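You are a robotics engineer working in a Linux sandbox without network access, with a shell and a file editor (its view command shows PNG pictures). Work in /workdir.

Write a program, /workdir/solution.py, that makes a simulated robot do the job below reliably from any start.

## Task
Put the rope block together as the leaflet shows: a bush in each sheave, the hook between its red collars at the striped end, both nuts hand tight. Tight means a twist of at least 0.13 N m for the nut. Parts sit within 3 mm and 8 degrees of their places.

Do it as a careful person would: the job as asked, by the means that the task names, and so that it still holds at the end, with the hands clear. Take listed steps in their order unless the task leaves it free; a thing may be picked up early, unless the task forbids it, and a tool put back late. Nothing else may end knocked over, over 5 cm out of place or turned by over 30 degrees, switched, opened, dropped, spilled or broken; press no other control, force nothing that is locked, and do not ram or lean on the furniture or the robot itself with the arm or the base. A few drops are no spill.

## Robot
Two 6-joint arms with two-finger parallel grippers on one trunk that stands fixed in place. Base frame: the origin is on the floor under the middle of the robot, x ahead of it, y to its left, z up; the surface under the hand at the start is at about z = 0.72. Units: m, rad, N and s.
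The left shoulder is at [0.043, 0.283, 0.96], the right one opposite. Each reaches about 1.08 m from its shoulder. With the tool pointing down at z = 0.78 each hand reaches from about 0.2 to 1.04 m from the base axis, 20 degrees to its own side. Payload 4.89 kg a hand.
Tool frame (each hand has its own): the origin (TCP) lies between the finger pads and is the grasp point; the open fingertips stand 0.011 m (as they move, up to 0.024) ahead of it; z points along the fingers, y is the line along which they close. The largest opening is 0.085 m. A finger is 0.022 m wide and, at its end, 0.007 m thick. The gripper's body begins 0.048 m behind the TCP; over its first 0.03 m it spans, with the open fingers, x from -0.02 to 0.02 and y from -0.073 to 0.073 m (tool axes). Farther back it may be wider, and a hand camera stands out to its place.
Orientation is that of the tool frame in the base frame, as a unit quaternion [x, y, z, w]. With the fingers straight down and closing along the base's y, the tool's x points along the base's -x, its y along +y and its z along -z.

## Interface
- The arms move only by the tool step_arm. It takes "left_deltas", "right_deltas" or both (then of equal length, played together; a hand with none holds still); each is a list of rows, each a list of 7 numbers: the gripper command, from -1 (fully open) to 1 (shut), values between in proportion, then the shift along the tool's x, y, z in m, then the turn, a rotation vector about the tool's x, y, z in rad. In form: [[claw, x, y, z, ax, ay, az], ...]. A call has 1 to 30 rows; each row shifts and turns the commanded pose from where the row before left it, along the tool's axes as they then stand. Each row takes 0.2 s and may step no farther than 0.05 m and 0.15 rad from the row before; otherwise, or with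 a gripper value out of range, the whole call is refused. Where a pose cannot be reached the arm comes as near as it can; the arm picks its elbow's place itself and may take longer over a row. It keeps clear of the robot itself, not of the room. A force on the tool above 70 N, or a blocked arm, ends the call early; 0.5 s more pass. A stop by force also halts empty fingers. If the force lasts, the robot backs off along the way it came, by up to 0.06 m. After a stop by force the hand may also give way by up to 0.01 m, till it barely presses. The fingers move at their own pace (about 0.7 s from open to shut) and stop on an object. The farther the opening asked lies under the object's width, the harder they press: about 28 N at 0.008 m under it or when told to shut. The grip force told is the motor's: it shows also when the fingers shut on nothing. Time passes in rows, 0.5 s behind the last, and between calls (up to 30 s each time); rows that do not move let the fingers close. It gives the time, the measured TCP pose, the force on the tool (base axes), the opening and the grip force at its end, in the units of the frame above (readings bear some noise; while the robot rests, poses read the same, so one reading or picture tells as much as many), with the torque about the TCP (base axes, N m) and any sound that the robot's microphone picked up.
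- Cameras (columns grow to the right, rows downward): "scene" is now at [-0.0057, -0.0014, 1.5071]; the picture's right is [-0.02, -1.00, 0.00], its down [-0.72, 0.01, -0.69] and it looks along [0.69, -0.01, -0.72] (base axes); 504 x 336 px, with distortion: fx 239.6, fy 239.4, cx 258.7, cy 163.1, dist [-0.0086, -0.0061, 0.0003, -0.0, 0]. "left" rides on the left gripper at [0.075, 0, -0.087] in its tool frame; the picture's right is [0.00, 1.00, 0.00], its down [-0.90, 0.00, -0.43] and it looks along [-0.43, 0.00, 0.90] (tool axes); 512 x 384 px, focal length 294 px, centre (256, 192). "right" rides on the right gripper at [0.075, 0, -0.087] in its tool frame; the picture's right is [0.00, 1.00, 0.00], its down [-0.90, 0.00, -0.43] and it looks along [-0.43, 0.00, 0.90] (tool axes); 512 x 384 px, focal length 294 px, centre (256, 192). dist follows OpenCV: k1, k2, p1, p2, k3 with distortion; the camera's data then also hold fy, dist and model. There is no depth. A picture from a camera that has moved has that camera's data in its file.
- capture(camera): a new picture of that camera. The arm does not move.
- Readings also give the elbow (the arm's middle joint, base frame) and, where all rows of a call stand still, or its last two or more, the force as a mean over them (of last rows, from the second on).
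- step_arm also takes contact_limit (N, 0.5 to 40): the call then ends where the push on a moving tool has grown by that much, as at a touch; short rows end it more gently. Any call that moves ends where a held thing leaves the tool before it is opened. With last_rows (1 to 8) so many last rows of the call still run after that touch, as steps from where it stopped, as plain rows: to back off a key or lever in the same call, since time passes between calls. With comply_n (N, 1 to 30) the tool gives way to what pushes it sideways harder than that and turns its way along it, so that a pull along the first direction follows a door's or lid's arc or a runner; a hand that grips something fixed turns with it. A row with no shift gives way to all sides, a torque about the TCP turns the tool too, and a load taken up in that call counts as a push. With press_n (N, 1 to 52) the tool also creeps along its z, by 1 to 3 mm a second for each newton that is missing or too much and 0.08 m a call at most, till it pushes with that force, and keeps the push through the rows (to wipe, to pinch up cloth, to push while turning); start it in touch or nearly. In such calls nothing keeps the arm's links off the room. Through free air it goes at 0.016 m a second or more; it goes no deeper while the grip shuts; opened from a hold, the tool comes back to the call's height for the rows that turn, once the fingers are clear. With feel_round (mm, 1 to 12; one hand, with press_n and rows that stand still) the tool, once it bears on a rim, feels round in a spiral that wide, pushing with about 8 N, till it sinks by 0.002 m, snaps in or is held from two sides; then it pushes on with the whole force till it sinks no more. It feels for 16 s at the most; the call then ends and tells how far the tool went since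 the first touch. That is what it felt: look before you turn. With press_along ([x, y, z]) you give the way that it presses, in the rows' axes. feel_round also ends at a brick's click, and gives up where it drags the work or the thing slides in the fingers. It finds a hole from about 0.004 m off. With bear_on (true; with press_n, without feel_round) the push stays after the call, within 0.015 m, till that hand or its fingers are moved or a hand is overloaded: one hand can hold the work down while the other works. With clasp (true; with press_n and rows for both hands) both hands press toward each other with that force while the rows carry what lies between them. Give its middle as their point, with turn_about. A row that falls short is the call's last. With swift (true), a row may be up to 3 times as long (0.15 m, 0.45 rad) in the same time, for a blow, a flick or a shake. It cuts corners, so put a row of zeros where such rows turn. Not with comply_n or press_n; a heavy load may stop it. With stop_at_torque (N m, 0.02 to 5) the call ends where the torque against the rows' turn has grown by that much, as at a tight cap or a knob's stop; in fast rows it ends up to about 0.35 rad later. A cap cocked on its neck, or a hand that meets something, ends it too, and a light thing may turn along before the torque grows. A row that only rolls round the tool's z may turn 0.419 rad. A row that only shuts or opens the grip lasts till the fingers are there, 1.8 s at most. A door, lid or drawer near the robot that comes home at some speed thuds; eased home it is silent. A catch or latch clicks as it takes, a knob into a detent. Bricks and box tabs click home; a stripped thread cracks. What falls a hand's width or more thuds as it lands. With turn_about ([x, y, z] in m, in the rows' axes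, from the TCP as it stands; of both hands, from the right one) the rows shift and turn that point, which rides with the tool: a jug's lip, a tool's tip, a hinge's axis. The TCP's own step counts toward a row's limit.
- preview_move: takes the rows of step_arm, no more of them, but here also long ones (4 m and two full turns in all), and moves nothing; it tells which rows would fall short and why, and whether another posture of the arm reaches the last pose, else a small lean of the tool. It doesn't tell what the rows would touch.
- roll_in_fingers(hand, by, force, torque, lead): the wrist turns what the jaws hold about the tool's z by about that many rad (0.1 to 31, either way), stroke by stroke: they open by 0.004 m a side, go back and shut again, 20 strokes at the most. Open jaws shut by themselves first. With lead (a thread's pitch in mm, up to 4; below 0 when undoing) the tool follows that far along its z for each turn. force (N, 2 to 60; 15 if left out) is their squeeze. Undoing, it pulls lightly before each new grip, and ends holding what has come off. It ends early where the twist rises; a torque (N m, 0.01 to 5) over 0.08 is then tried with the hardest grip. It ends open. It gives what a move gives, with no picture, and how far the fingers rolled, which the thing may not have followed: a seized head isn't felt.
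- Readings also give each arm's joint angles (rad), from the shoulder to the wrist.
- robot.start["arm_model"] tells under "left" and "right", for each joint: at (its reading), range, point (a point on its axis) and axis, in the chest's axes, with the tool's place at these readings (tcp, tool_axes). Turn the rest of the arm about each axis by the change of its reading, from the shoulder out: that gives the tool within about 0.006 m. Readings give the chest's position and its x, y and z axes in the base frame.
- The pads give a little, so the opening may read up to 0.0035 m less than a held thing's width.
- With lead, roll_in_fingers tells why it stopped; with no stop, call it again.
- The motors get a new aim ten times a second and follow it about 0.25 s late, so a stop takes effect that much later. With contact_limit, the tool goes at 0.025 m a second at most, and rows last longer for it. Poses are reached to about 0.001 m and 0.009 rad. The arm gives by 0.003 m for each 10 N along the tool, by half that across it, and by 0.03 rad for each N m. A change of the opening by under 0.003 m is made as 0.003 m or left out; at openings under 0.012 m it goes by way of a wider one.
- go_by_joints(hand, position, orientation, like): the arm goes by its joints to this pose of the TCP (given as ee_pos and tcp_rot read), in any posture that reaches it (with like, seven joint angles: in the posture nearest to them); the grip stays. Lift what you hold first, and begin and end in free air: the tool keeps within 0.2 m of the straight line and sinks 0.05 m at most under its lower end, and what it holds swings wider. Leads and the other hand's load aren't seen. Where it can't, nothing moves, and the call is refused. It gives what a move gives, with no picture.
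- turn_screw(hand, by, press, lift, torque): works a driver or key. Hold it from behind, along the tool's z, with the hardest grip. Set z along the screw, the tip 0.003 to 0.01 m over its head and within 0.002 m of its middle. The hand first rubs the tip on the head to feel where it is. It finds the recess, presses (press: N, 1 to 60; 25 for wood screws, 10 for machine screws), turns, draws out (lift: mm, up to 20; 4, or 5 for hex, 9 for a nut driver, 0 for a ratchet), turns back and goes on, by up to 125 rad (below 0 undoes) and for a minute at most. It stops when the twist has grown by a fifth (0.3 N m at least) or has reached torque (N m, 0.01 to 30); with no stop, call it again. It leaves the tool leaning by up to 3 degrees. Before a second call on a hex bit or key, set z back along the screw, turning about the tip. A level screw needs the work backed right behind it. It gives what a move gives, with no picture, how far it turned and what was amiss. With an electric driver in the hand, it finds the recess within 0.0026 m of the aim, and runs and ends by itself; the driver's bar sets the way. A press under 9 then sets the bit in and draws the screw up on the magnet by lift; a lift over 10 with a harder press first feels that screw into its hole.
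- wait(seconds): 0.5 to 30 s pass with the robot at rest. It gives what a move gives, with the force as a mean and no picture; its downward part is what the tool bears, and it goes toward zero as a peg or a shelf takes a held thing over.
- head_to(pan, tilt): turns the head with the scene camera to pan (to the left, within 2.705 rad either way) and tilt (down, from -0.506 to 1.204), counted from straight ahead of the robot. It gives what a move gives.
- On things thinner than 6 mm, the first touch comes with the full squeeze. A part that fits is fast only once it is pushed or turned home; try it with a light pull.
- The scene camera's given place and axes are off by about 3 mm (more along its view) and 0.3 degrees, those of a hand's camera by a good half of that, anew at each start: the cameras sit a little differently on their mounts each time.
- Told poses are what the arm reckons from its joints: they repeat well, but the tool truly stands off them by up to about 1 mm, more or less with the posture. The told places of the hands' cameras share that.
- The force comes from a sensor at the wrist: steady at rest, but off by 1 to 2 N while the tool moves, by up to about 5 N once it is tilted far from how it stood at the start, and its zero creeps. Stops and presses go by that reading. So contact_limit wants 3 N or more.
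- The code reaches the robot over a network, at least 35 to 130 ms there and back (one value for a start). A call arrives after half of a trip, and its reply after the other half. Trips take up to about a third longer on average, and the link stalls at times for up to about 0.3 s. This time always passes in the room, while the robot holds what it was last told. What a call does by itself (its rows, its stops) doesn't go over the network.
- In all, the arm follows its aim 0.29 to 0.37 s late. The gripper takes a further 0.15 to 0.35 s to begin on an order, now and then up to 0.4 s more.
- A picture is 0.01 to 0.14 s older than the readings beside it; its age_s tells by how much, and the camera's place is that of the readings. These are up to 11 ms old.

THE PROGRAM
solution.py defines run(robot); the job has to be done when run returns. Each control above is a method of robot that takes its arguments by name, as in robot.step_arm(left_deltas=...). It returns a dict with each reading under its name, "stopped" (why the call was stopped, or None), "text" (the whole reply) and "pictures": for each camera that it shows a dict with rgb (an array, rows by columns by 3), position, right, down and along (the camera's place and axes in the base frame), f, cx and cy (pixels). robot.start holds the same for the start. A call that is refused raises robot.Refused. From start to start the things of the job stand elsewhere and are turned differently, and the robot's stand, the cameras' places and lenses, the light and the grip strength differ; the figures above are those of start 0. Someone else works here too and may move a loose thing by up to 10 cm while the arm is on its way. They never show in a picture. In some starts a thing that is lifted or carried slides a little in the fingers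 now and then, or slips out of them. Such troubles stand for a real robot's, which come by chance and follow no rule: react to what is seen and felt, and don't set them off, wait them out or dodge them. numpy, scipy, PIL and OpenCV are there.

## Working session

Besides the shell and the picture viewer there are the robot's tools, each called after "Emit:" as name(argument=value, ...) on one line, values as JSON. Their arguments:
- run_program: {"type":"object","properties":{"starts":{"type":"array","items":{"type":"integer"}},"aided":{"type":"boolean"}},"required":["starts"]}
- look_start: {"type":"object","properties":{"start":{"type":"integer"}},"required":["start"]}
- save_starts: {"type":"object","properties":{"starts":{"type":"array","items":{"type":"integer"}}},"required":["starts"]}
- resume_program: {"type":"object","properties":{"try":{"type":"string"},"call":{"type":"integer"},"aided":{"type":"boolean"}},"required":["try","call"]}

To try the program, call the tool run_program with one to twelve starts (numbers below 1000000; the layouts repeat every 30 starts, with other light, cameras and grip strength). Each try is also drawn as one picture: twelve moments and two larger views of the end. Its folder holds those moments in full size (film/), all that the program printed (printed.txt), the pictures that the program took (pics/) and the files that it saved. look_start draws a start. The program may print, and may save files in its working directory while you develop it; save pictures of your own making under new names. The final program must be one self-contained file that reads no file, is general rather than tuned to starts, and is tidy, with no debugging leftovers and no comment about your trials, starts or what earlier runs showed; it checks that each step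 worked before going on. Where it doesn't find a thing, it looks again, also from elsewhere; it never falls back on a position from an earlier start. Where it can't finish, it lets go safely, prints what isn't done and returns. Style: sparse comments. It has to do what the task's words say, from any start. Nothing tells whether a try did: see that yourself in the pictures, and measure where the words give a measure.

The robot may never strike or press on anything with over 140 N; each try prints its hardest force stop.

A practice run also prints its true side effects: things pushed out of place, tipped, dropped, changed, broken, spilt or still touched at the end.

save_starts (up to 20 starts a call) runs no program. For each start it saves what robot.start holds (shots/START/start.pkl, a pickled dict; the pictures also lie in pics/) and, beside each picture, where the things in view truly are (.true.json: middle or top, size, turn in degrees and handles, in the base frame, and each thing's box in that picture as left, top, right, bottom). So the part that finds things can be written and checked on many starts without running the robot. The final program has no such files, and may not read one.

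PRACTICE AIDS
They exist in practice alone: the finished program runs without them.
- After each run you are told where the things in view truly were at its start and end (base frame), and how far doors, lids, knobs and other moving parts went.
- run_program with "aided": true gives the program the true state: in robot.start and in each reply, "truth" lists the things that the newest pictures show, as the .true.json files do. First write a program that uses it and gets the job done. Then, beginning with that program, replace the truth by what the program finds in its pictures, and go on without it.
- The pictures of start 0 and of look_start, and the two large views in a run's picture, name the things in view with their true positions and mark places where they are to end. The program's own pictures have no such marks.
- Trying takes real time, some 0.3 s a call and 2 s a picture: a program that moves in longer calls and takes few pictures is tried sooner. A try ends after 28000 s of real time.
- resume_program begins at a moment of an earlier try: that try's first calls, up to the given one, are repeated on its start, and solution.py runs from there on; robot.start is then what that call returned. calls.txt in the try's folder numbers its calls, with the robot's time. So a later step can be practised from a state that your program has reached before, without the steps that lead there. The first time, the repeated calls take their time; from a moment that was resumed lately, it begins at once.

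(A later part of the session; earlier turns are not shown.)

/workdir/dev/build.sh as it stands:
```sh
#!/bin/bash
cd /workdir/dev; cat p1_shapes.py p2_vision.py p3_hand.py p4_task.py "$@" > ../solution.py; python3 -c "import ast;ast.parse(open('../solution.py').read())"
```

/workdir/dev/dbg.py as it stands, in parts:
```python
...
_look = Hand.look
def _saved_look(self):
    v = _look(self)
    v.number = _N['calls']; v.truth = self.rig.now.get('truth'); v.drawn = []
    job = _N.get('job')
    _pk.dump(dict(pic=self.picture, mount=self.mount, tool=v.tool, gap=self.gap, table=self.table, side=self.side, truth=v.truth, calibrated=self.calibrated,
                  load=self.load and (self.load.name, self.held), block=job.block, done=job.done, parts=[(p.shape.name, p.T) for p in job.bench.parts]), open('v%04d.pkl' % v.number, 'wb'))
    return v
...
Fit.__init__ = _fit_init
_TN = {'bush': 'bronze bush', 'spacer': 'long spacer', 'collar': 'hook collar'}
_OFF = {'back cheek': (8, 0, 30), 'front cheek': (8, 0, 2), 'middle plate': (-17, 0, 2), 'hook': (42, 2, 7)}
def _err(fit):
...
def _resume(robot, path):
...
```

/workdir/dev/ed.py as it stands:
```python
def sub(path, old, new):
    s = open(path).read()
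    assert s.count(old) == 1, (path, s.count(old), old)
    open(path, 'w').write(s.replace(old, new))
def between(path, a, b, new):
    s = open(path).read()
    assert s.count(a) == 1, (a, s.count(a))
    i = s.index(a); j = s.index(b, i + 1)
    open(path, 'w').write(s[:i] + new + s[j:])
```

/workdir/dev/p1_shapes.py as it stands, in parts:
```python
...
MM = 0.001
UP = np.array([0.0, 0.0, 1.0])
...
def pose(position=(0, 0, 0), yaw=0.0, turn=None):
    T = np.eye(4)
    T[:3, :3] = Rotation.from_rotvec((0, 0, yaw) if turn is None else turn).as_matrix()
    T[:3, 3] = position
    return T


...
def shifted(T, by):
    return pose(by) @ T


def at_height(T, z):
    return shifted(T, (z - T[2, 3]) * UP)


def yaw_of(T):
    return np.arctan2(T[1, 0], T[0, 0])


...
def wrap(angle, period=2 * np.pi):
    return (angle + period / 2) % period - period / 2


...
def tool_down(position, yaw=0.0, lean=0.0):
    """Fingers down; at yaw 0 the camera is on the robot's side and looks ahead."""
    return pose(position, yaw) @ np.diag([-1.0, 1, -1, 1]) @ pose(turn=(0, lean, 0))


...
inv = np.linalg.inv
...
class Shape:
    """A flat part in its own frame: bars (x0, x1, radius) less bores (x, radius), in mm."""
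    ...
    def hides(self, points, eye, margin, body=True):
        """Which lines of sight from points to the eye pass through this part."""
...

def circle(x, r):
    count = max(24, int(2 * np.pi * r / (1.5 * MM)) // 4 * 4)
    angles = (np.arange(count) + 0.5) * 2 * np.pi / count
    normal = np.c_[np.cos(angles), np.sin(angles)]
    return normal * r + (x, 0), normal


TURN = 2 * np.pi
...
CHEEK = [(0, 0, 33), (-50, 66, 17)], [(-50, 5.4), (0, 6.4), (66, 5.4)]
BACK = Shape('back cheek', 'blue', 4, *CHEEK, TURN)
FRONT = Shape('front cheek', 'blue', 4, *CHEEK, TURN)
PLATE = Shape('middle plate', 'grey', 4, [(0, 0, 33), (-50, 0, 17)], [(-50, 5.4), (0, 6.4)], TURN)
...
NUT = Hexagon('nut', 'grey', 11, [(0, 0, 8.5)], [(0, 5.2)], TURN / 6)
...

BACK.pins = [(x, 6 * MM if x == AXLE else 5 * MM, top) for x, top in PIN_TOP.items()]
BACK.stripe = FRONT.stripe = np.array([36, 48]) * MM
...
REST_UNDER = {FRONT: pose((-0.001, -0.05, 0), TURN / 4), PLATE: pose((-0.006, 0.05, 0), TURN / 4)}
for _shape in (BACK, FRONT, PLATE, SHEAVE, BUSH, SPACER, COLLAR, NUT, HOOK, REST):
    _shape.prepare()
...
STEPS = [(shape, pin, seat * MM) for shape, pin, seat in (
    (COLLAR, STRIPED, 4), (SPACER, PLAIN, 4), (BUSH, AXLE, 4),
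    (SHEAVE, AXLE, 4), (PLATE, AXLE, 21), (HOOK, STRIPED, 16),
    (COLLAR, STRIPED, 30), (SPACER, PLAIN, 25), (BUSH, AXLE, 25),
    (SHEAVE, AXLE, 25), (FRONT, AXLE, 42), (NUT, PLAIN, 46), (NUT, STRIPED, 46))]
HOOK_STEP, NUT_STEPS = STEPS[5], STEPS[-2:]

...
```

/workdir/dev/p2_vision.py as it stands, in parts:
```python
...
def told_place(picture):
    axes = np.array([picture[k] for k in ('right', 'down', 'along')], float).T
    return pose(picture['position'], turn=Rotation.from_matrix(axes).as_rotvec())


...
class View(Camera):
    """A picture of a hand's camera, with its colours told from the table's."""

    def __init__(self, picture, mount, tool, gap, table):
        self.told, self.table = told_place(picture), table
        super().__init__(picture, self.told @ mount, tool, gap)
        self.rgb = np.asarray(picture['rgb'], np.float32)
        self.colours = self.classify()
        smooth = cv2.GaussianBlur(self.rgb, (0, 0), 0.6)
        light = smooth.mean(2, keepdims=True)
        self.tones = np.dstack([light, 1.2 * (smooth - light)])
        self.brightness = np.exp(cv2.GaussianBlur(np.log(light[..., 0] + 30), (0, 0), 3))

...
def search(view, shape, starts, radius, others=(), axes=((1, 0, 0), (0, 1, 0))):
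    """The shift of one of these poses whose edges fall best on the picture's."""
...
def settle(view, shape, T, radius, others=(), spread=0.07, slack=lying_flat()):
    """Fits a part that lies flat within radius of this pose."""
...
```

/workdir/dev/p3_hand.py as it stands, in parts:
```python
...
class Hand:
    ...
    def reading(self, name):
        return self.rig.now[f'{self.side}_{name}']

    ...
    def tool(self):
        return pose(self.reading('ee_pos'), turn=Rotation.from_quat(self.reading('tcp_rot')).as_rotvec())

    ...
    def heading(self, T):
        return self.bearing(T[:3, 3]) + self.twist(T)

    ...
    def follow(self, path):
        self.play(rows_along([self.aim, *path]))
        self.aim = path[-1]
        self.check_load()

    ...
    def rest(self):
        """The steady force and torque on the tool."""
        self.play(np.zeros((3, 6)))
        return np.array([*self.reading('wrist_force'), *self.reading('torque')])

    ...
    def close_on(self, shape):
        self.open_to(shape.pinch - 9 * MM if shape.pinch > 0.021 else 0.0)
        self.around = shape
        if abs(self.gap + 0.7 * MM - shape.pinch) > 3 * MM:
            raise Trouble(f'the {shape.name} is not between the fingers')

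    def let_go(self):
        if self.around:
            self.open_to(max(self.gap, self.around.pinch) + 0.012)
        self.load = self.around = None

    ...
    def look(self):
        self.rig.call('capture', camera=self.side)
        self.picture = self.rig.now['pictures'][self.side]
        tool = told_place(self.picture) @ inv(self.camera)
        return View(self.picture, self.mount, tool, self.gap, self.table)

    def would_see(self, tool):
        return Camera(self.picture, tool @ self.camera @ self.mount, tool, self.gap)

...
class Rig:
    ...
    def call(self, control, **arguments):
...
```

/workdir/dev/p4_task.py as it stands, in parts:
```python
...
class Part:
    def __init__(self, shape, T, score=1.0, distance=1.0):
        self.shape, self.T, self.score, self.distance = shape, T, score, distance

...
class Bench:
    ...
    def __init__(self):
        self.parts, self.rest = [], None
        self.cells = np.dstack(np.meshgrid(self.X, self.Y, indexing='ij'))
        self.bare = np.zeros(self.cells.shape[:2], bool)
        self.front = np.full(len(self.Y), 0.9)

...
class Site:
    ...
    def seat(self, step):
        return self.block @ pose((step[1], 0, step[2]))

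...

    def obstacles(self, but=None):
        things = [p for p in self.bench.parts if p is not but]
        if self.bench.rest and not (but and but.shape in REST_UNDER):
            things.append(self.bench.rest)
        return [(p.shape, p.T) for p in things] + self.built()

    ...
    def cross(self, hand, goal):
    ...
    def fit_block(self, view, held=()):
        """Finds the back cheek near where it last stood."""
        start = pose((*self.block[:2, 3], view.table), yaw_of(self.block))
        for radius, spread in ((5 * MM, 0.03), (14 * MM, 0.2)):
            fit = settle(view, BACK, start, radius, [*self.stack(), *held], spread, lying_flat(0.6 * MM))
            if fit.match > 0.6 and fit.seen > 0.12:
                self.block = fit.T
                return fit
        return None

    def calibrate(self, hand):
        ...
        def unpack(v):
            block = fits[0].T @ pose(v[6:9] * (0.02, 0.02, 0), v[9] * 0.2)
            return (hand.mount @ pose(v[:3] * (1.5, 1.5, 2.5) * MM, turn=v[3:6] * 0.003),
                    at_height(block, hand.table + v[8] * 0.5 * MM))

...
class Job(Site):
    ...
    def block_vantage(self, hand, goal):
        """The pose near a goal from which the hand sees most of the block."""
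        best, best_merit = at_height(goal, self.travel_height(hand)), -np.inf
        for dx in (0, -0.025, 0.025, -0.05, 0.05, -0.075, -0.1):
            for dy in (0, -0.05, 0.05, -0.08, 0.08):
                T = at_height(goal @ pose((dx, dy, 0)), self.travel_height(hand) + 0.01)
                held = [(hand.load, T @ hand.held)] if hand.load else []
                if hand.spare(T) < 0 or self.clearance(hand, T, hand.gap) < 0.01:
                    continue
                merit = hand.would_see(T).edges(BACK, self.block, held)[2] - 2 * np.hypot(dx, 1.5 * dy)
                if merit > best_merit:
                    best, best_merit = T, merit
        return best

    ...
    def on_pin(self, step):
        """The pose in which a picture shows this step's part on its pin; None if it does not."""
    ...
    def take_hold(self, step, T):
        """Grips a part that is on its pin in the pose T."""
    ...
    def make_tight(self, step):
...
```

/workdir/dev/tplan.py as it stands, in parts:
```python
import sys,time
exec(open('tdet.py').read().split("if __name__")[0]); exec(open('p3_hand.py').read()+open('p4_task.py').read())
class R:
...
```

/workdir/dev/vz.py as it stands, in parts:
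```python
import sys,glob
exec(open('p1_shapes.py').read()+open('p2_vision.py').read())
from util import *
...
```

Emit:
resume_program(try="017_start13", call=93, aided=false)

```text
start 13: the program ran to its end; ended at 178 s after 10 calls; force stops 0; side effects: none; picture: runs/019_start13/film.png
truly, at the start (base frame, m): back cheek middle [0.806, 0.092, 0.75], turned 84.0 degrees; middle plate middle [0.702, 0.321, 0.736], turned -85.0 degrees; front cheek middle [0.803, 0.31, 0.736], turned -85.0 degrees; sheave middle [0.633, 0.099, 0.728], turned -157.0 degrees; bronze bush middle [0.624, -0.16, 0.728], turned -61.0 degrees; long spacer middle [0.715, 0.064, 0.728], turned 84.0 degrees; hook collar middle [0.633, -0.091, 0.726], turned -82.0 degrees; sheave middle [0.594, 0.276, 0.728], turned -111.0 degrees; bronze bush middle [0.729, -0.216, 0.728], turned -67.0 degrees; long spacer middle [0.664, -0.002, 0.728], turned 180.0 degrees; hook collar middle [0.663, -0.209, 0.726], turned -94.0 degrees; hook middle [0.823, -0.149, 0.727], turned 0.0 degrees; nut middle [0.569, -0.182, 0.725], turned -84.0 degrees; nut middle [0.706, -0.167, 0.725], turned -82.0 degrees; plate rest middle [0.753, 0.315, 0.727], turned -85.0 degrees
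truly, at the end (base frame, m): back cheek middle [0.808, 0.094, 0.75], turned 84.0 degrees; middle plate middle [0.702, 0.321, 0.736], turned -85.0 degrees; front cheek middle [0.803, 0.31, 0.736], turned -85.0 degrees; sheave middle [0.633, 0.099, 0.728], turned -157.0 degrees; bronze bush middle [0.624, -0.16, 0.728], turned -61.0 degrees; long spacer middle [0.802, 0.035, 0.732], turned 0.0 degrees; hook collar middle [0.814, 0.152, 0.73], turned -146.0 degrees; sheave middle [0.594, 0.276, 0.728], turned -111.0 degrees; bronze bush middle [0.729, -0.216, 0.728], turned -67.0 degrees; long spacer middle [0.664, -0.002, 0.728], turned 180.0 degrees; hook collar middle [0.663, -0.209, 0.726], turned -94.0 degrees; hook middle [0.823, -0.149, 0.727], turned 0.0 degrees; nut middle [0.569, -0.182, 0.725], turned -84.0 degrees; nut middle [0.706, -0.167, 0.725], turned -82.0 degrees; plate rest middle [0.753, 0.315, 0.727], turned -85.0 degrees
camera [ 73.4  -1.  -87.6]
before [799.5  79.9 849.8] after [799.5  79.9 849.8] view [799.35  79.79 849.84] cam [ 73.6   -1.08 -87.6 ] 0.042
before [799.5  79.8 850. ] after [799.5  79.8 850. ] view [800.21  77.25 850.15] cam [ 75.82  -1.78 -87.81] 0.027
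before [799.6  79.6 849.7] after [799.6  79.6 849.7] view [801.93  80.41 849.79] cam [ 74.05   1.37 -87.7 ] 0.047
before [599.8  79.9 949.9] after [599.8  79.9 949.9] view [599.89  79.92 950.27] cam [ 73.23  -0.98 -88.04] 0.042
before [ 600.4  301.  1039.8] after [ 600.4  301.  1039.8] view [ 600.3  300.7 1040.1] cam [ 73.5   -1.48 -87.89] 0.032
taken
```

```bash
cd /workdir/dev && cat > e3.py <<'EOF'
def run(robot):
    job = _resume(robot, '/workdir/runs/017_start13/s0093.pkl')
    np.set_printoptions(precision=2)
    hand = job.hands[0]
    nominal = pose((0.075, 0, -0.087)); nominal[:3, :3] = hand.camera[:3, :3]
    for p, yaw, lean in [((0.8, 0.08, 0.85), 0, 0), ((0.8, 0.08, 0.85), 0.7, 0), ((0.8, 0.08, 0.85), 1.5, 0), ((0.8, 0.08, 0.85), 2.2, 0), ((0.8, 0.08, 0.85), -1.5, 0), ((0.8, 0.08, 0.85), -2.6, 0), ((0.6, 0.08, 0.95), 0, 0.3), ((0.6, 0.08, 0.95), 0, -0.3), ((0.6, 0.4, 0.85), 0, 0), ((0.6, -0.2, 0.85), 0, 0)]:
        job.cross(hand, tool_down(p, yaw, lean))
        v = _look(hand)
        N = hand.tool @ nominal
        r = Rotation.from_matrix(v.told[:3, :3] @ N[:3, :3].T).as_rotvec()
        print(p, yaw, lean, 'o', (v.told - N)[:3, 3] * 1000, 'rot base (mrad)', r * 1000, 'tool', r @ hand.tool[:3, :3] * 1000)
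    print({k: v for k, v in hand.picture.items() if k != 'rgb'}, hand.reading('tcp_rot'))
EOF
./build.sh dbg.py e3.py
```

```text
(no output)
```

Emit:
resume_program(try="017_start13", call=93, aided=false)

```text
start 13: the program ran to its end; ended at 193 s after 20 calls; force stops 0; side effects: none; picture: runs/020_start13/film.png
truly, at the start (base frame, m): back cheek middle [0.806, 0.092, 0.75], turned 84.0 degrees; middle plate middle [0.702, 0.321, 0.736], turned -85.0 degrees; front cheek middle [0.803, 0.31, 0.736], turned -85.0 degrees; sheave middle [0.633, 0.099, 0.728], turned -157.0 degrees; bronze bush middle [0.624, -0.16, 0.728], turned -61.0 degrees; long spacer middle [0.715, 0.064, 0.728], turned 84.0 degrees; hook collar middle [0.633, -0.091, 0.726], turned -82.0 degrees; sheave middle [0.594, 0.276, 0.728], turned -111.0 degrees; bronze bush middle [0.729, -0.216, 0.728], turned -67.0 degrees; long spacer middle [0.664, -0.002, 0.728], turned 180.0 degrees; hook collar middle [0.663, -0.209, 0.726], turned -94.0 degrees; hook middle [0.823, -0.149, 0.727], turned 0.0 degrees; nut middle [0.569, -0.182, 0.725], turned -84.0 degrees; nut middle [0.706, -0.167, 0.725], turned -82.0 degrees; plate rest middle [0.753, 0.315, 0.727], turned -85.0 degrees
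truly, at the end (base frame, m): back cheek middle [0.808, 0.094, 0.75], turned 84.0 degrees; bronze bush middle [0.624, -0.16, 0.728], turned -61.0 degrees; bronze bush middle [0.729, -0.216, 0.728], turned -67.0 degrees; long spacer middle [0.664, -0.002, 0.728], turned 180.0 degrees; hook collar middle [0.663, -0.209, 0.726], turned -94.0 degrees; hook middle [0.823, -0.149, 0.727], turned 0.0 degrees; nut middle [0.569, -0.182, 0.725], turned -84.0 degrees; nut middle [0.706, -0.167, 0.725], turned -82.0 degrees
(0.8, 0.08, 0.85) 0 0 o [ 1.4  -1.07  0.6 ] rot base (mrad) [-0.01 -0.58 -0.48] tool [ 0.01 -0.58  0.48]
(0.8, 0.08, 0.85) 0.7 0 o [ 1.27 -1.11  0.8 ] rot base (mrad) [ 0.29 -1.84  0.  ] tool [ 0.96 -1.59 -0.  ]
(0.8, 0.08, 0.85) 1.5 0 o [ 1.33 -1.31  0.48] rot base (mrad) [ 0.79 -0.59 -0.77] tool [ 0.54 -0.83  0.77]
(0.8, 0.08, 0.85) 2.2 0 o [ 1.51 -1.19  0.43] rot base (mrad) [ 1.43  0.45 -0.32] tool [ 0.48 -1.42  0.32]
(0.8, 0.08, 0.85) -1.5 0 o [ 1.42 -0.82  0.59] rot base (mrad) [ 0.41  0.38 -0.35] tool [0.35 0.44 0.34]
(0.8, 0.08, 0.85) -2.6 0 o [ 1.34 -0.96  0.5 ] rot base (mrad) [1.35 0.46 0.67] tool [ 1.39  0.3  -0.68]
(0.6, 0.08, 0.95) 0 0.3 o [ 1.73 -0.92  0.37] rot base (mrad) [-0.36  1.47  1.23] tool [ 0.71  1.47 -1.07]
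(0.6, 0.08, 0.95) 0 -0.3 o [ 1.06 -0.97  0.58] rot base (mrad) [ 0.12 -0.42 -0.31] tool [-0.03 -0.42  0.34]
(0.6, 0.4, 0.85) 0 0 o [ 1.45 -1.52  0.4 ] rot base (mrad) [ 0.53 -0.06  0.22] tool [-0.53 -0.06 -0.22]
(0.6, -0.2, 0.85) 0 0 o [ 1.08 -0.93  0.35] rot base (mrad) [-2.04 -0.9  -0.9 ] tool [ 2.04 -0.9   0.91]
{'position': array([ 0.53, -0.2 ,  0.94]), 'right': array([-0.  ,  1.  ,  0.01]), 'down': array([ 0.91, -0.  ,  0.43]), 'along': array([ 0.43,  0.  , -0.91]), 'f': 294.2, 'cx': 256.0, 'cy': 192.0, 'age_s': 0.055} [-0.001, 1.0, 0.003, -0.003]
```

```bash
cd /workdir && python3 - <<'EOF'
import re, glob
for d in sorted(glob.glob('runs/017_*')):
    L = open(d + '/log.txt').read().split('\n')
    print(d); cur = None; rests = []
    for l in L:
        if ' rest [' in l: rests.append(float(re.search(r'\[([^\[]*)\] z', l).group(1).split()[-1]))
        if '  twist ' in l:
            if cur is None: cur = []; free = rests[-3:]
            cur.append(float(l.split('twist ')[1].split()[0]))
        elif cur is not None:
            print('  free', ' '.join('%d' % round(100 * f) for f in free), '|', ' '.join('%d' % round(100 * c) for c in cur)); cur = None
        m = re.search(r'block OK.*\] (\S+) err', l)
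        if m and rests and 'make' in l: print(m.group(1))
EOF
```

```text
runs/017_start1
  free -1 -1 -1 | 8 10 12 13 15 15 17 23 15 18 18 16 20
  free -1 0 0 | 8 7 6 7 10 10 17 11 14 15 18 16 21 15 17 15 17 19 16
  free -1 -2 -2 | 19 17 19 21 20 14
  free -2 -2 -3 | 10 21 24 21
  free -2 -2 -2 | 19 19 21 17 21 19
  free -2 -3 -2 | 21 23 18
runs/017_start10
  free 0 0 0 | 8 9 9 12 11 15 13 15 16 16 16 17 22 19 21 22
  free 1 1 0 | 7 7 5 7 7 9 20 12 14 23 17 17 13 15 16 19 20 18 18 18
  free 0 -2 0 | 15 21 21 20 20 22
  free -2 -2 -1 | 16 18 23 16 24
runs/017_start12
runs/017_start13
runs/017_start2
  free -1 -1 -2 | 9 7 10 11 13 18 14 17 17 20 19 20
  free -1 -1 -2 | 7 8 7 7 7 9 10 12 14 16 17 18 16 17 23
  free 0 -1 0 | 13 16 21 22 24
  free -2 -2 -2 | 20 19 16 16 18 20
runs/017_start3
  free 2 2 2 | 11 10 13 12 19 16 20 19 23 22 24 25
  free 2 3 2 | 14 12 14 14 15 26 18 19 20 20 23 21 22 18 21
runs/017_start4
runs/017_start5
runs/017_start6
  free 3 3 3 | 10 13 13 17 18 15 16 18 18 19 19 27 21 22 20 22 19
  free 4 4 3 | 12 10 10 13 15 14 14 20 18 17 20 20 21 19 19 19 19 18 18 19 13 15 16 16 11 14 16 13 16 13
  free 3 3 3 | 19 30 21 25
  free 2 3 2 | 18 19 21 19 18 21 21 21 19 18 17 21 15 16
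  free 3 3 3 | 20 21 29 21 23 17 22
runs/017_start7
  free 2 3 2 | 10 10 12 13 13 13 18 17 17 20 23 19 24 26
  free 2 1 1 | 10 10 12 11 13 13 20 21 17 17 16 22 20 20 22 24
  free 3 4 4 | 24 22 25 23 27 27
  free 3 3 3 | 21 16 18 22 22 19 20 20 21 21 24 26 18
runs/017_start8
  free 3 2 3 | 10 14 16 13 18 17 19 21 20 26 22 20 17 21 20
  free 2 1 1 | 12 10 11 9 13 20 15 18 14 17 23 18 19 21 22 20
  free 2 3 3 | 19 18 21 26 20 26
  free 5 3 4 | 20 16 22 17 21 19 19 17 19 16 19 18 19 15 14 15 12 10 13 12 11 12 10 10 10 9 3 6 0 4
runs/017_start9
  free 2 1 2 | 11 14 13 16 26 20 21 24 21
  free 0 -1 0 | 7 12 9 14 14 13 14 21 20 24 22
  free 2 2 2 | 24 24 24 23 27
  free 2 1 1 | 21 22 21 19 20 20
```

```bash
cd /workdir/dev && python3 - <<'EOF'
from ed import *
sub('p3_hand.py', '''        tool = told_place(self.picture) @ inv(self.camera)
        return View(self.picture, self.mount, tool, self.gap, self.table)
''', '''        # The picture gives the finer axes; only the tool's own position turns true with the wrist.
        tool = told_place(self.picture) @ inv(self.camera)
        tool[:3, 3] = self.tool[:3, 3]
        return View(self.picture, tool @ self.camera, self.mount, tool, self.gap, self.table)
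''')
sub('p2_vision.py', '''    def __init__(self, picture, mount, tool, gap, table):
        self.told, self.table = told_place(picture), table
        super().__init__(picture, self.told @ mount, tool, gap)
''', '''    def __init__(self, picture, told, mount, tool, gap, table):
        self.told, self.table = told, table
        super().__init__(picture, told @ mount, tool, gap)
''')
sub('p1_shapes.py', '''def circle(x, r):''', '''class Closed(Shape):
    """The back cheek with the front cheek on its pins."""

    def edges(self, eye):
        lift = FRONT_STEP[2] * UP
        points, tangents = FRONT.edges(eye - lift)
        free = ~self.hides(points + lift, eye, 1.5 * MM, body=False)
        own = super().edges(eye)
        return np.vstack([own[0], points[free] + lift]), np.vstack([own[1], tangents[free]])


def circle(x, r):''')
sub('p1_shapes.py', "FRONT = Shape('front cheek'", "CLOSED = Closed('block', 'blue', 4, *CHEEK, TURN)\nFRONT = Shape('front cheek'")
sub('p1_shapes.py', "BACK.pins = [(x,", "BACK.pins = CLOSED.pins = [(x,")
sub('p1_shapes.py', "for _shape in (BACK, FRONT,", "for _shape in (BACK, CLOSED, FRONT,")
sub('p1_shapes.py', "HOOK_STEP, NUT_STEPS = STEPS[5], STEPS[-2:]", "HOOK_STEP, FRONT_STEP, NUT_STEPS = STEPS[5], STEPS[10], STEPS[11:]")
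sub('p4_task.py', '''    def obstacles(self, but=None):''', '''    def frame(self):
        """The model by which the block is found."""
        return CLOSED if FRONT_STEP in STEPS[:self.done] else BACK

    def obstacles(self, but=None):''')
sub('p4_task.py', "fit = settle(view, BACK, start, radius,", "fit = settle(view, self.frame(), start, radius,")
sub('p4_task.py', "fit.match > 0.6 and fit.seen > 0.12", "fit.match > 0.6 and fit.seen > 0.1")
sub('p4_task.py', "hand.would_see(T).edges(BACK, self.block, held)", "hand.would_see(T).edges(self.frame(), self.block, held)")
sub('p4_task.py', "v[:3] * (1.5, 1.5, 2.5) * MM", "v[:3] * 2.5 * MM")
sub('dbg.py', "dict(pic=self.picture, mount=self.mount,", "dict(pic=self.picture, told=v.told, mount=self.mount,")
sub('dbg.py', "'hook': (42, 2, 7)}", "'hook': (42, 2, 7), 'block': (8, 0, 30)}")
sub('dbg.py', "'collar': 'hook collar'}", "'collar': 'hook collar', 'block': 'back cheek'}")
EOF
cat vz.py; ls ../runs/017_start6/s0*; cat > e4.py <<'EOF'
def run(robot):
    job = _resume(robot, '/workdir/runs/017_start6/s%04d.pkl' % CALL)
    for h in job.hands: h.camera[:3, 3] = (0.075, 0, -0.087)
    def probe(self, hand, n=26, press=4):
        free = np.mean([hand.rest() for _ in range(3)], 0); tw = []; fz = []
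        hand.close_on(NUT)
        hand.follow([shifted(hand.aim, -press * MM * UP * s) for s in (0.25, 0.5, 0.75, 1, 1)])
        for _ in range(n):
            hand.follow([hand.aim @ pose(yaw=0.025)] * 4)
            tw.append(hand.reading('torque')[2] - free[5]); fz.append(hand.reading('wrist_force')[2] - free[2])
        print('twists', np.round(np.array(tw) * 100).astype(int).tolist(), 'fz', np.round(fz).astype(int).tolist(), 'z', hand.tool[2, 3])
        hand.follow([shifted(hand.aim, press * MM * UP)])
        return True
    step = NUT_STEPS[1]
    T = job.on_pin(step); print('yaw', np.degrees(yaw_of(job.block)))
    hand = job.take_hold(step, at_height(T, T[2, 3] - MM)); hand.let_go()
    probe(job, hand, 10); hand.let_go()
    Job.tighten = probe
    job.make_tight(step); print('yaw', np.degrees(yaw_of(job.block)))
EOF
grep -n "=== step 13" ../runs/017_start6/log.txt
```

```text
import sys,glob
exec(open('p1_shapes.py').read()+open('p2_vision.py').read())
from util import *
SH={s.name:s for s in (REST,BACK,FRONT,PLATE,SHEAVE,BUSH,SPACER,COLLAR,NUT,HOOK)}
def vload(f):
    d=load(f); v=View(d['pic'],d['mount'],d['tool'],d['gap'],d['table']); v.d=d; return v
def zoom(v,fits,c=None,half=45,scale=6,gamma=0.6):
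    if c is None: c=v.project(carry(fits[0].T,fits[0].shape.middle+UP*fits[0].shape.height/2))
    x0,y0=int(c[0]-half),int(c[1]-half)
    M=np.array([[1/scale,0,x0+0.5/scale-0.5],[0,1/scale,y0+0.5/scale-0.5]])
    im=cv2.warpAffine(v.rgb,M,(2*half*scale,2*half*scale),flags=cv2.INTER_CUBIC|cv2.WARP_INVERSE_MAP)
    im=(255*(np.clip(im,0,255)/255)**gamma).astype(np.uint8)
    for f in fits:
        if not hasattr(f,'pairs'): continue
        uv=(v.project(carry(f.T,f.pairs[0]))-(x0,y0)+0.5)*scale-0.5
        for (u,w),c in zip(uv,f.pairs[3]): cv2.circle(im,(int(round(u)),int(round(w))),1,(0,255,0) if c>0.5 else (255,0,255),-1)
    return im
../runs/017_start6/s0040.pkl
../runs/017_start6/s0065.pkl
../runs/017_start6/s0089.pkl
../runs/017_start6/s0098.pkl
../runs/017_start6/s0122.pkl
../runs/017_start6/s0147.pkl
../runs/017_start6/s0164.pkl
../runs/017_start6/s0195.pkl
../runs/017_start6/s0221.pkl
../runs/017_start6/s0234.pkl
../runs/017_start6/s0259.pkl
../runs/017_start6/s0283.pkl
../runs/017_start6/s0308.pkl
../runs/017_start6/s0335.pkl
../runs/017_start6/s0365.pkl
../runs/017_start6/s0423.pkl
../runs/017_start6/s0484.pkl
../runs/017_start6/s0486.pkl
../runs/017_start6/s0536.pkl
../runs/017_start6/s0596.pkl
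328:[484 893s] === step 13 nut
331:[486 896s] === step 13 nut
363:[536 1009s] === step 13 nut
407:[596 1130s] === step 13 nut
```

```bash
cd /workdir/dev && sed -i "s/View(d\['pic'\],d\['mount'\]/View(d['pic'],d['told'] if 'told' in d else told_place(d['pic']),d['mount']/" vz.py && grep -l "View(" t*.py; sed -i 's/% CALL/% 536/' e4.py && ./build.sh dbg.py e4.py; sed -n '363,412p' ../runs/017_start6/log.txt | grep -v twist | cut -c1-170
```

```text
tdet.py
tmodel.py
[536 1009s] === step 13 nut
[538 1011s]   block OK back cheek m0.75 s0.41 c0.00 at [640.6 -53.5 719.8] 8.7 err [ 0.5 -1.3 -0.2] tilt 0 dyaw -0.3
[538 1011s]   on_pin YES nut m0.98 s1.00 c1.00 at [706.  -43.5 770. ] 18.1 err [ 1.  -1.5  1.5] tilt 0 dyaw 0.1 off [ 0.1  -0.    4.24] tilt 0.5 swing 9.4
[538 1011s] take_hold nut
[541 1016s]   lower False left -1.4 xy [-0.22 -0.19] [0.5, -0.1, 0.9]
[544 1027s]   stroke None z 794.3 yaw -70 [3.7, 0.8, 0.9] [-0.06, 0.03, 0.05] 0.0168
[549 1046s]   stroke None z 794.7 yaw -70 [-0.4, -2.3, 0.7] [-0.04, 0.01, 0.05] 0.0168
[554 1066s]   stroke None z 794.5 yaw -70 [0.4, 0.4, -2.1] [-0.03, -0.03, 0.06] 0.0168
[558 1076s]    stopped: stopped in row 4 (right hand): the torque grew by the amount asked; the commanded pose is now the measured one
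[558 1076s]   stroke stopped in row 4 (right hand): the torqu z 795.0 yaw 99 [0.4, -0.1, 0.7] [0.0, -0.02, -0.09] 0.0168
[561 1080s]   rest [ 0.5   0.    1.1  -0.03  0.05  0.04] z 792.9
[562 1081s]   rest [ 0.5   0.1   0.6  -0.04  0.06  0.04] z 792.9
[563 1082s]   rest [ 0.7   0.    0.8  -0.01  0.08  0.03] z 792.9
[594 1128s] TROUBLE the nut is not between the fingers
[596 1130s] === step 13 nut
[599 1134s]   block OK back cheek m0.70 s0.40 c0.00 at [640.  -53.1 719.9] 4.8 err [ 0.9 -1.4 -0.1] tilt 0 dyaw -0.2
[599 1134s]   on_pin YES nut m0.87 s0.85 c1.00 at [705.8 -47.6 767.7] 49.8 err [ 0.9 -1.6  2.2] tilt 0 dyaw -1.2 off [ 0.08 -0.01  1.87] tilt 0.7 swing 45.0
[599 1134s] take_hold nut
[602 1140s]   lower False left -0.1 xy [0.11 0.12] [0.1, -0.1, 1.0]
[604 1142s]    stopped: stopped in row 2 (right hand): the torque grew by the amount asked; the commanded pose is now the measured one
```

Emit:
resume_program(try="017_start6", call=536, aided=true)

```text
start 6: the program ran to its end; ended at 1168 s after 87 calls; force stops 0; side effects: none; picture: runs/021_start6/film.png
truly, at the start (base frame, m): back cheek middle [0.647, -0.047, 0.75], turned 12.0 degrees; middle plate middle [0.724, 0.211, 0.736], turned -110.0 degrees; front cheek middle [0.811, 0.159, 0.736], turned -110.0 degrees; sheave middle [0.627, 0.067, 0.728], turned 73.0 degrees; bronze bush middle [0.57, -0.195, 0.728], turned -82.0 degrees; long spacer middle [0.64, -0.396, 0.728], turned 19.0 degrees; hook collar middle [0.636, -0.169, 0.726], turned -67.0 degrees; sheave middle [0.607, 0.186, 0.728], turned -158.0 degrees; bronze bush middle [0.736, -0.303, 0.728], turned -89.0 degrees; long spacer middle [0.803, -0.143, 0.728], turned -126.0 degrees; hook collar middle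 [0.696, -0.273, 0.726], turned -80.0 degrees; hook middle [0.822, -0.258, 0.727], turned -87.0 degrees; nut middle [0.667, -0.233, 0.725], turned -91.0 degrees; nut middle [0.714, -0.386, 0.725], turned 129.0 degrees; plate rest middle [0.767, 0.184, 0.727], turned -110.0 degrees
truly, at the end (base frame, m): back cheek middle [0.649, -0.051, 0.75], turned 8.0 degrees; middle plate middle [0.625, -0.055, 0.743], turned 8.0 degrees; front cheek middle [0.649, -0.052, 0.764], turned 8.0 degrees; sheave middle [0.641, -0.052, 0.732], turned 52.0 degrees; hook collar middle [0.706, -0.043, 0.73], turned -75.0 degrees; sheave middle [0.64, -0.052, 0.753], turned 165.0 degrees; long spacer middle [0.591, -0.06, 0.753], turned -133.0 degrees; hook middle [0.749, -0.037, 0.743], turned 6.0 degrees; nut middle [0.591, -0.059, 0.771], turned -63.0 degrees; nut middle [0.706, -0.043, 0.771], turned -125.0 degrees; plate rest middle [0.768, 0.184, 0.727], turned -110.0 degrees; leaflet middle [1.031, -0.101, 0.853], turned -80.0 degrees; pan ring middle [0.785, 0.595, 0.724], turned -90.0 degrees; leg holder middle [0.735, 0.73, 0.738], turned -90.0 degrees
yaw 8.828648636942125
twists [1, 1, 2, 4, 3, 3, 2, 3, 3, 3] fz [8, 8, 9, 8, 8, 9, 6, 7, 7, 7] z 0.7958
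twists [9, 10, 10, 10, 13, 11, 14, 17, 14, 17, 15, 15, 13, 14, 15, 15, 15, 13, 12, 12, 14, 14, 14, 12, 11, 9] fz [9, 8, 9, 9, 8, 9, 8, 7, 8, 6, 6, 6, 6, 6, 7, 6, 5, 4, 4, 4, 5, 5, 5, 4, 5, 4] z 0.7913
yaw 7.7692202568831705
```

```bash
cd /workdir && python3 - <<'EOF'
import re, glob
for d in sorted(glob.glob('runs/017_*')) + ['runs/021_start6']:
    L = open(d + '/log.txt').read().split('\n')
    cur = None; yaw = None; pend = None
    for l in L:
        m = re.search(r'block OK.*\] (\S+) err', l)
        if m:
            y = float(m.group(1))
            if pend: print(pend, '| block turned %.1f' % (y - yaw)); pend = None
            yaw = y
        if '  twist ' in l:
            if cur is None: cur = []
            w = l.split('twist ')[1].split(); cur.append((float(w[0]), float(w[3])))
        elif cur is not None:
            pend = d[9:] + ' ' + ' '.join('%d/%.1f' % (round(100 * c), g * 1000) for c, g in cur[::max(1, len(cur) // 7)]) + ' n=%d' % len(cur); cur = None
EOF
grep -rn "roll_in" /workdir/dev/old/*.py /workdir/dev/*.py | head; grep -l "roll_in" runs/*/calls.txt
```

```text
start1 8/16.6 10/16.6 12/16.6 13/16.6 15/16.6 15/16.6 17/16.6 23/16.6 15/16.6 18/16.6 18/16.6 16/16.6 20/16.6 n=13 | block turned 0.0
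start1 8/16.6 6/16.6 10/16.6 17/16.6 14/16.6 18/16.6 21/16.6 17/16.6 17/16.6 16/16.6 n=19 | block turned -9.3
start1 19/16.6 17/16.6 19/16.6 21/16.6 20/16.6 14/16.6 n=6 | block turned -6.3
start1 10/16.6 21/16.6 24/16.6 21/16.6 n=4 | block turned -1.8
start1 19/16.6 19/16.6 21/16.6 17/16.6 21/16.6 19/16.6 n=6 | block turned -0.5
start10 8/16.7 9/17.0 11/17.0 13/17.0 16/17.0 16/17.0 22/17.0 21/17.7 n=16 | block turned 0.2
start10 7/16.7 5/16.7 7/16.7 20/17.0 14/17.0 17/17.0 13/17.0 16/17.0 20/17.0 18/17.0 n=20 | block turned -0.2
start10 15/17.0 21/17.0 21/17.0 20/17.0 20/17.0 22/17.0 n=6 | block turned -0.3
start2 9/16.8 7/17.2 10/17.2 11/17.2 13/17.2 18/17.2 14/17.2 17/17.2 17/17.2 20/17.2 19/17.2 20/17.2 n=12 | block turned -0.5
start2 7/16.8 7/16.8 7/16.8 10/16.8 14/16.8 17/17.2 16/17.2 23/17.2 n=15 | block turned 0.4
start2 13/17.2 16/17.2 21/17.2 22/17.2 24/17.2 n=5 | block turned -0.6
start3 11/16.6 10/16.6 13/16.6 12/16.6 19/16.6 16/16.6 20/16.6 19/16.6 23/16.6 22/16.6 24/16.6 25/16.6 n=12 | block turned 0.1
start6 10/16.8 13/16.8 18/17.3 16/17.3 18/17.3 19/17.3 21/17.7 20/17.9 19/18.4 n=17 | block turned -0.5
start6 12/16.8 15/17.3 18/17.3 21/17.7 19/17.9 13/18.9 11/19.1 16/19.1 n=30 | block turned -3.9
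start6 19/17.3 30/17.3 21/17.3 25/17.7 n=4 | block turned -0.1
start6 18/17.3 21/17.3 18/17.7 21/17.9 19/18.4 17/18.4 15/18.9 n=14 | block turned -0.7
start7 10/16.8 12/16.8 13/17.2 18/17.2 17/17.2 23/17.2 24/17.2 n=14 | block turned 0.1
start7 10/16.8 12/17.2 13/17.2 20/17.2 17/17.2 16/17.2 20/17.2 22/17.2 n=16 | block turned 0.2
start7 24/17.2 22/17.2 25/17.2 23/17.2 27/17.2 27/17.2 n=6 | block turned 0.2
start8 10/17.2 16/17.2 18/17.2 19/17.2 20/17.2 22/17.6 17/18.0 20/18.5 n=15 | block turned 0.6
start8 12/17.2 11/17.2 13/17.2 15/17.2 14/17.2 23/17.2 19/17.6 22/17.6 n=16 | block turned -0.6
start8 19/17.2 18/17.2 21/17.2 26/17.6 20/17.6 26/18.0 n=6 | block turned 0.4
start9 11/16.8 14/16.8 13/16.8 16/16.8 26/16.8 20/16.8 21/16.8 24/16.8 21/16.8 n=9 | block turned 0.3
start9 7/16.8 12/16.8 9/16.8 14/16.8 14/16.8 13/16.8 14/16.8 21/16.8 20/16.8 24/16.8 22/16.8 n=11 | block turned 0.1
start9 24/16.8 24/17.2 24/17.2 23/17.2 27/17.2 n=5 | block turned 0.2
start6 3/16.8 3/16.8 4/16.8 6/16.8 5/16.8 5/16.8 4/16.8 5/16.8 5/16.8 5/16.8 n=10 | block turned 0.1
/workdir/dev/old/p4_task.py:367:            self.rig.call('roll_in_fingers', hand=hand.side, by=15.0, lead=1.5, torque=0.2)
runs/011_start0/calls.txt
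runs/012_start0/calls.txt
```

```bash
cd /workdir && sed -n '355,385p' dev/old/p4_task.py; grep -h -i -B1 -A6 "roll" runs/011_start0/printed.txt runs/012_start0/printed.txt | cut -c1-400 | head -50; grep -n -B2 -A2 roll runs/012_start0/calls.txt | head -30
```

```text
        if hand.tool[2, 3] - goal[2, 3] > 2.5 * MM:
            self.show(hand.look(), [])
            raise RuntimeError('stuck')
        hand.load = None
        hand.open_to(shape.pinch + 0.012)
        self.done += 1

    def screw(self, hand, step):
        seat = self.seat(step)
        self.checkpoint('nut')
        self.show(hand.look(), [])
        for i in range(5):
            self.rig.call('roll_in_fingers', hand=hand.side, by=15.0, lead=1.5, torque=0.2)
            self.log('rolled', self.rig.now['text'].split('head pan')[1], 'z', ((hand.tool @ hand.load[1])[2, 3] - seat[2, 3]) * 1000, np.degrees(tool_yaw(hand.tool)), hand.reading('wrist_force'), hand.reading('torque'), hand.gap)
            self.show(hand.look(), [])
        hand.aim, hand.load = hand.tool, None
        hand.open_to(0.032)
        self.done += 1

    def do(self, step):
        shape = step[0]
        for _ in range(4):
            hand, part, grip = self.plan(step, self.bench.best(shape, self.needed(shape)))
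            part = self.look_at(hand, part, grip)
            if part is None:
                self.find_parts()
                continue
            self.log('part', shape.name, hand.side, part.T[:3, 3] * 1000, np.degrees(yaw_of(part.T)), part.score)
            hand2, part, grip = self.plan(step, [part])
            try:
                self.take(hand2, part, grip)
[232 389s] === step 11 nut nut
[234 452s] rolled , tilt: [-0.017, 0.808]
fingers rolled: 14.992
strokes: 7 z 4.706849011375858 42.305575371092985 [-0.4, 0.1, 0.2] [-0.02, -0.05, 0.01] 0.0295
[236 506s] rolled , tilt: [-0.017, 0.808]
fingers rolled: 14.992
strokes: 6 z 1.8095474877619644 -96.48478926834063 [0.2, 0.8, -0.1] [-0.15, 0.04, 0.02] 0.0295
   [238] stopped: the twist at the wrist rose to the torque asked for
[238 553s] rolled , tilt: [-0.017, 0.808]
fingers rolled: 8.517
strokes: 5
stopped: the twist at the wrist rose to the torque asked for z 0.6059694836523244 7.22596892253067 [0.2, 0.1, -0.2] [-0.03, 0.03, 0.0] 0.0304
   [240] stopped: the twist at the wrist rose to the torque asked for
[240 566s] rolled , tilt: [-0.017, 0.808]
fingers rolled: 0.017
strokes: 2
stopped: the twist at the wrist rose to the torque asked for z 0.6056887819066992 1.7201066209438827 [-0.6, 0.1, -0.3] [-0.03, -0.09, 0.01] 0.0264
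   [242] stopped: the twist at the wrist rose to the torque asked for
[242 579s] rolled , tilt: [-0.017, 0.808]
fingers rolled: 0.017
strokes: 2
stopped: the twist at the wrist rose to the torque asked for z 0.704527466444449 -2.405439200241979 [-0.8, -0.2, 0.0] [0.02, -0.1, 0.0] 0.0264
232-232 389.4 s step_arm
233-233 389.5 s capture
234:234 452.3 s roll_in_fingers
235-235 452.4 s capture
236:236 506.3 s roll_in_fingers
237-237 506.4 s capture
238:238 553.1 s roll_in_fingers
239-239 554.7 s step_arm
240-240 556.4 s wait
```

```bash
cd /workdir/dev && cat > e4.py <<'EOF'
def run(robot):
    job = _resume(robot, '/workdir/runs/017_start6/s0536.pkl')
    for h in job.hands: h.camera[:3, 3] = (0.075, 0, -0.087)
    step = NUT_STEPS[1]
    def state():
        T = job.on_pin(step); print('block %.1f nut rel %.1f' % (np.degrees(yaw_of(job.block)), np.degrees(wrap(yaw_of(T) - yaw_of(job.block), NUT.period)))); return T
    Job.tighten = lambda s, h: True
    job.make_tight(step)
    for torque in (0.15, 0.2, 0.25, 0.3, 0.4):
        T = state()
        hand = job.take_hold(step, at_height(T, job.seat(step)[2, 3]))
        y0, t0, z0 = hand.heading(hand.tool), job.rig.now['t'], hand.tool[2, 3]
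        job.rig.call('roll_in_fingers', hand=hand.side, by=0.6, force=60, torque=torque, lead=1.5)
        print(torque, repr(job.rig.now['text'].split('head pan')[1][25:]), 'yaw %.1f' % np.degrees(hand.heading(hand.tool) - y0), 'dt %.1f' % (job.rig.now['t'] - t0), 'dz %.1f' % ((hand.tool[2, 3] - z0) * 1000), hand.gap, hand.reading('grasp_force'))
        hand.aim, hand.opening = hand.tool, hand.gap; hand.let_go()
    state()
EOF
./build.sh dbg.py e4.py
```

```text
(no output)
```

Emit:
resume_program(try="017_start6", call=536, aided=true)

```text
start 6: the program ran to its end; ended at 1202 s after 80 calls; force stops 0; side effects: none; picture: runs/022_start6/film.png
truly, at the start (base frame, m): back cheek middle [0.647, -0.047, 0.75], turned 12.0 degrees; middle plate middle [0.724, 0.211, 0.736], turned -110.0 degrees; front cheek middle [0.811, 0.159, 0.736], turned -110.0 degrees; sheave middle [0.627, 0.067, 0.728], turned 73.0 degrees; bronze bush middle [0.57, -0.195, 0.728], turned -82.0 degrees; long spacer middle [0.64, -0.396, 0.728], turned 19.0 degrees; hook collar middle [0.636, -0.169, 0.726], turned -67.0 degrees; sheave middle [0.607, 0.186, 0.728], turned -158.0 degrees; bronze bush middle [0.736, -0.303, 0.728], turned -89.0 degrees; long spacer middle [0.803, -0.143, 0.728], turned -126.0 degrees; hook collar middle [0.696, -0.273, 0.726], turned -80.0 degrees; hook middle [0.822, -0.258, 0.727], turned -87.0 degrees; nut middle [0.667, -0.233, 0.725], turned -91.0 degrees; nut middle [0.714, -0.386, 0.725], turned 129.0 degrees; plate rest middle [0.767, 0.184, 0.727], turned -110.0 degrees
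truly, at the end (base frame, m): back cheek middle [0.65, -0.049, 0.75], turned 5.0 degrees; middle plate middle [0.626, -0.052, 0.743], turned 5.0 degrees; front cheek middle [0.65, -0.05, 0.764], turned 5.0 degrees; sheave middle [0.642, -0.05, 0.732], turned 48.0 degrees; hook collar middle [0.708, -0.044, 0.73], turned -78.0 degrees; sheave middle [0.642, -0.05, 0.753], turned 162.0 degrees; hook middle [0.751, -0.041, 0.743], turned 3.0 degrees; nut middle [0.592, -0.054, 0.771], turned -66.0 degrees; nut middle [0.708, -0.044, 0.771], turned -128.0 degrees; plate rest middle [0.768, 0.184, 0.727], turned -110.0 degrees; leaflet middle [1.031, -0.101, 0.853], turned -80.0 degrees; stove leg middle [0.677, 0.745, 0.808], turned -90.0 degrees; pan ring middle [0.785, 0.595, 0.724], turned -90.0 degrees; leg holder middle [0.735, 0.73, 0.738], turned -90.0 degrees
block 8.3 nut rel 0.6
0.15 'ingers rolled: 0.017\nstrokes: 2\nstopped: the twist at the wrist rose to the torque asked for' yaw -4.1 dt 13.2 dz 0.0 0.0265 0.0
block 8.3 nut rel -2.8
0.2 'ingers rolled: 0.017\nstrokes: 2\nstopped: the twist at the wrist rose to the torque asked for' yaw -5.8 dt 12.9 dz -0.1 0.0265 0.1
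block 8.0 nut rel -7.6
0.25 'ingers rolled: 0.017\nstrokes: 2\nstopped: the twist at the wrist rose to the torque asked for' yaw -6.5 dt 12.9 dz -0.1 0.0265 0.0
block 6.2 nut rel -11.4
0.3 'ingers rolled: 0.593\nstrokes: 1' yaw -34.4 dt 7.0 dz -0.2 0.0269 0.1
block 5.3 nut rel -11.6
0.4 'ingers rolled: 0.593\nstrokes: 1' yaw -34.1 dt 6.4 dz -0.2 0.0269 0.2
block 4.4 nut rel -12.2
```

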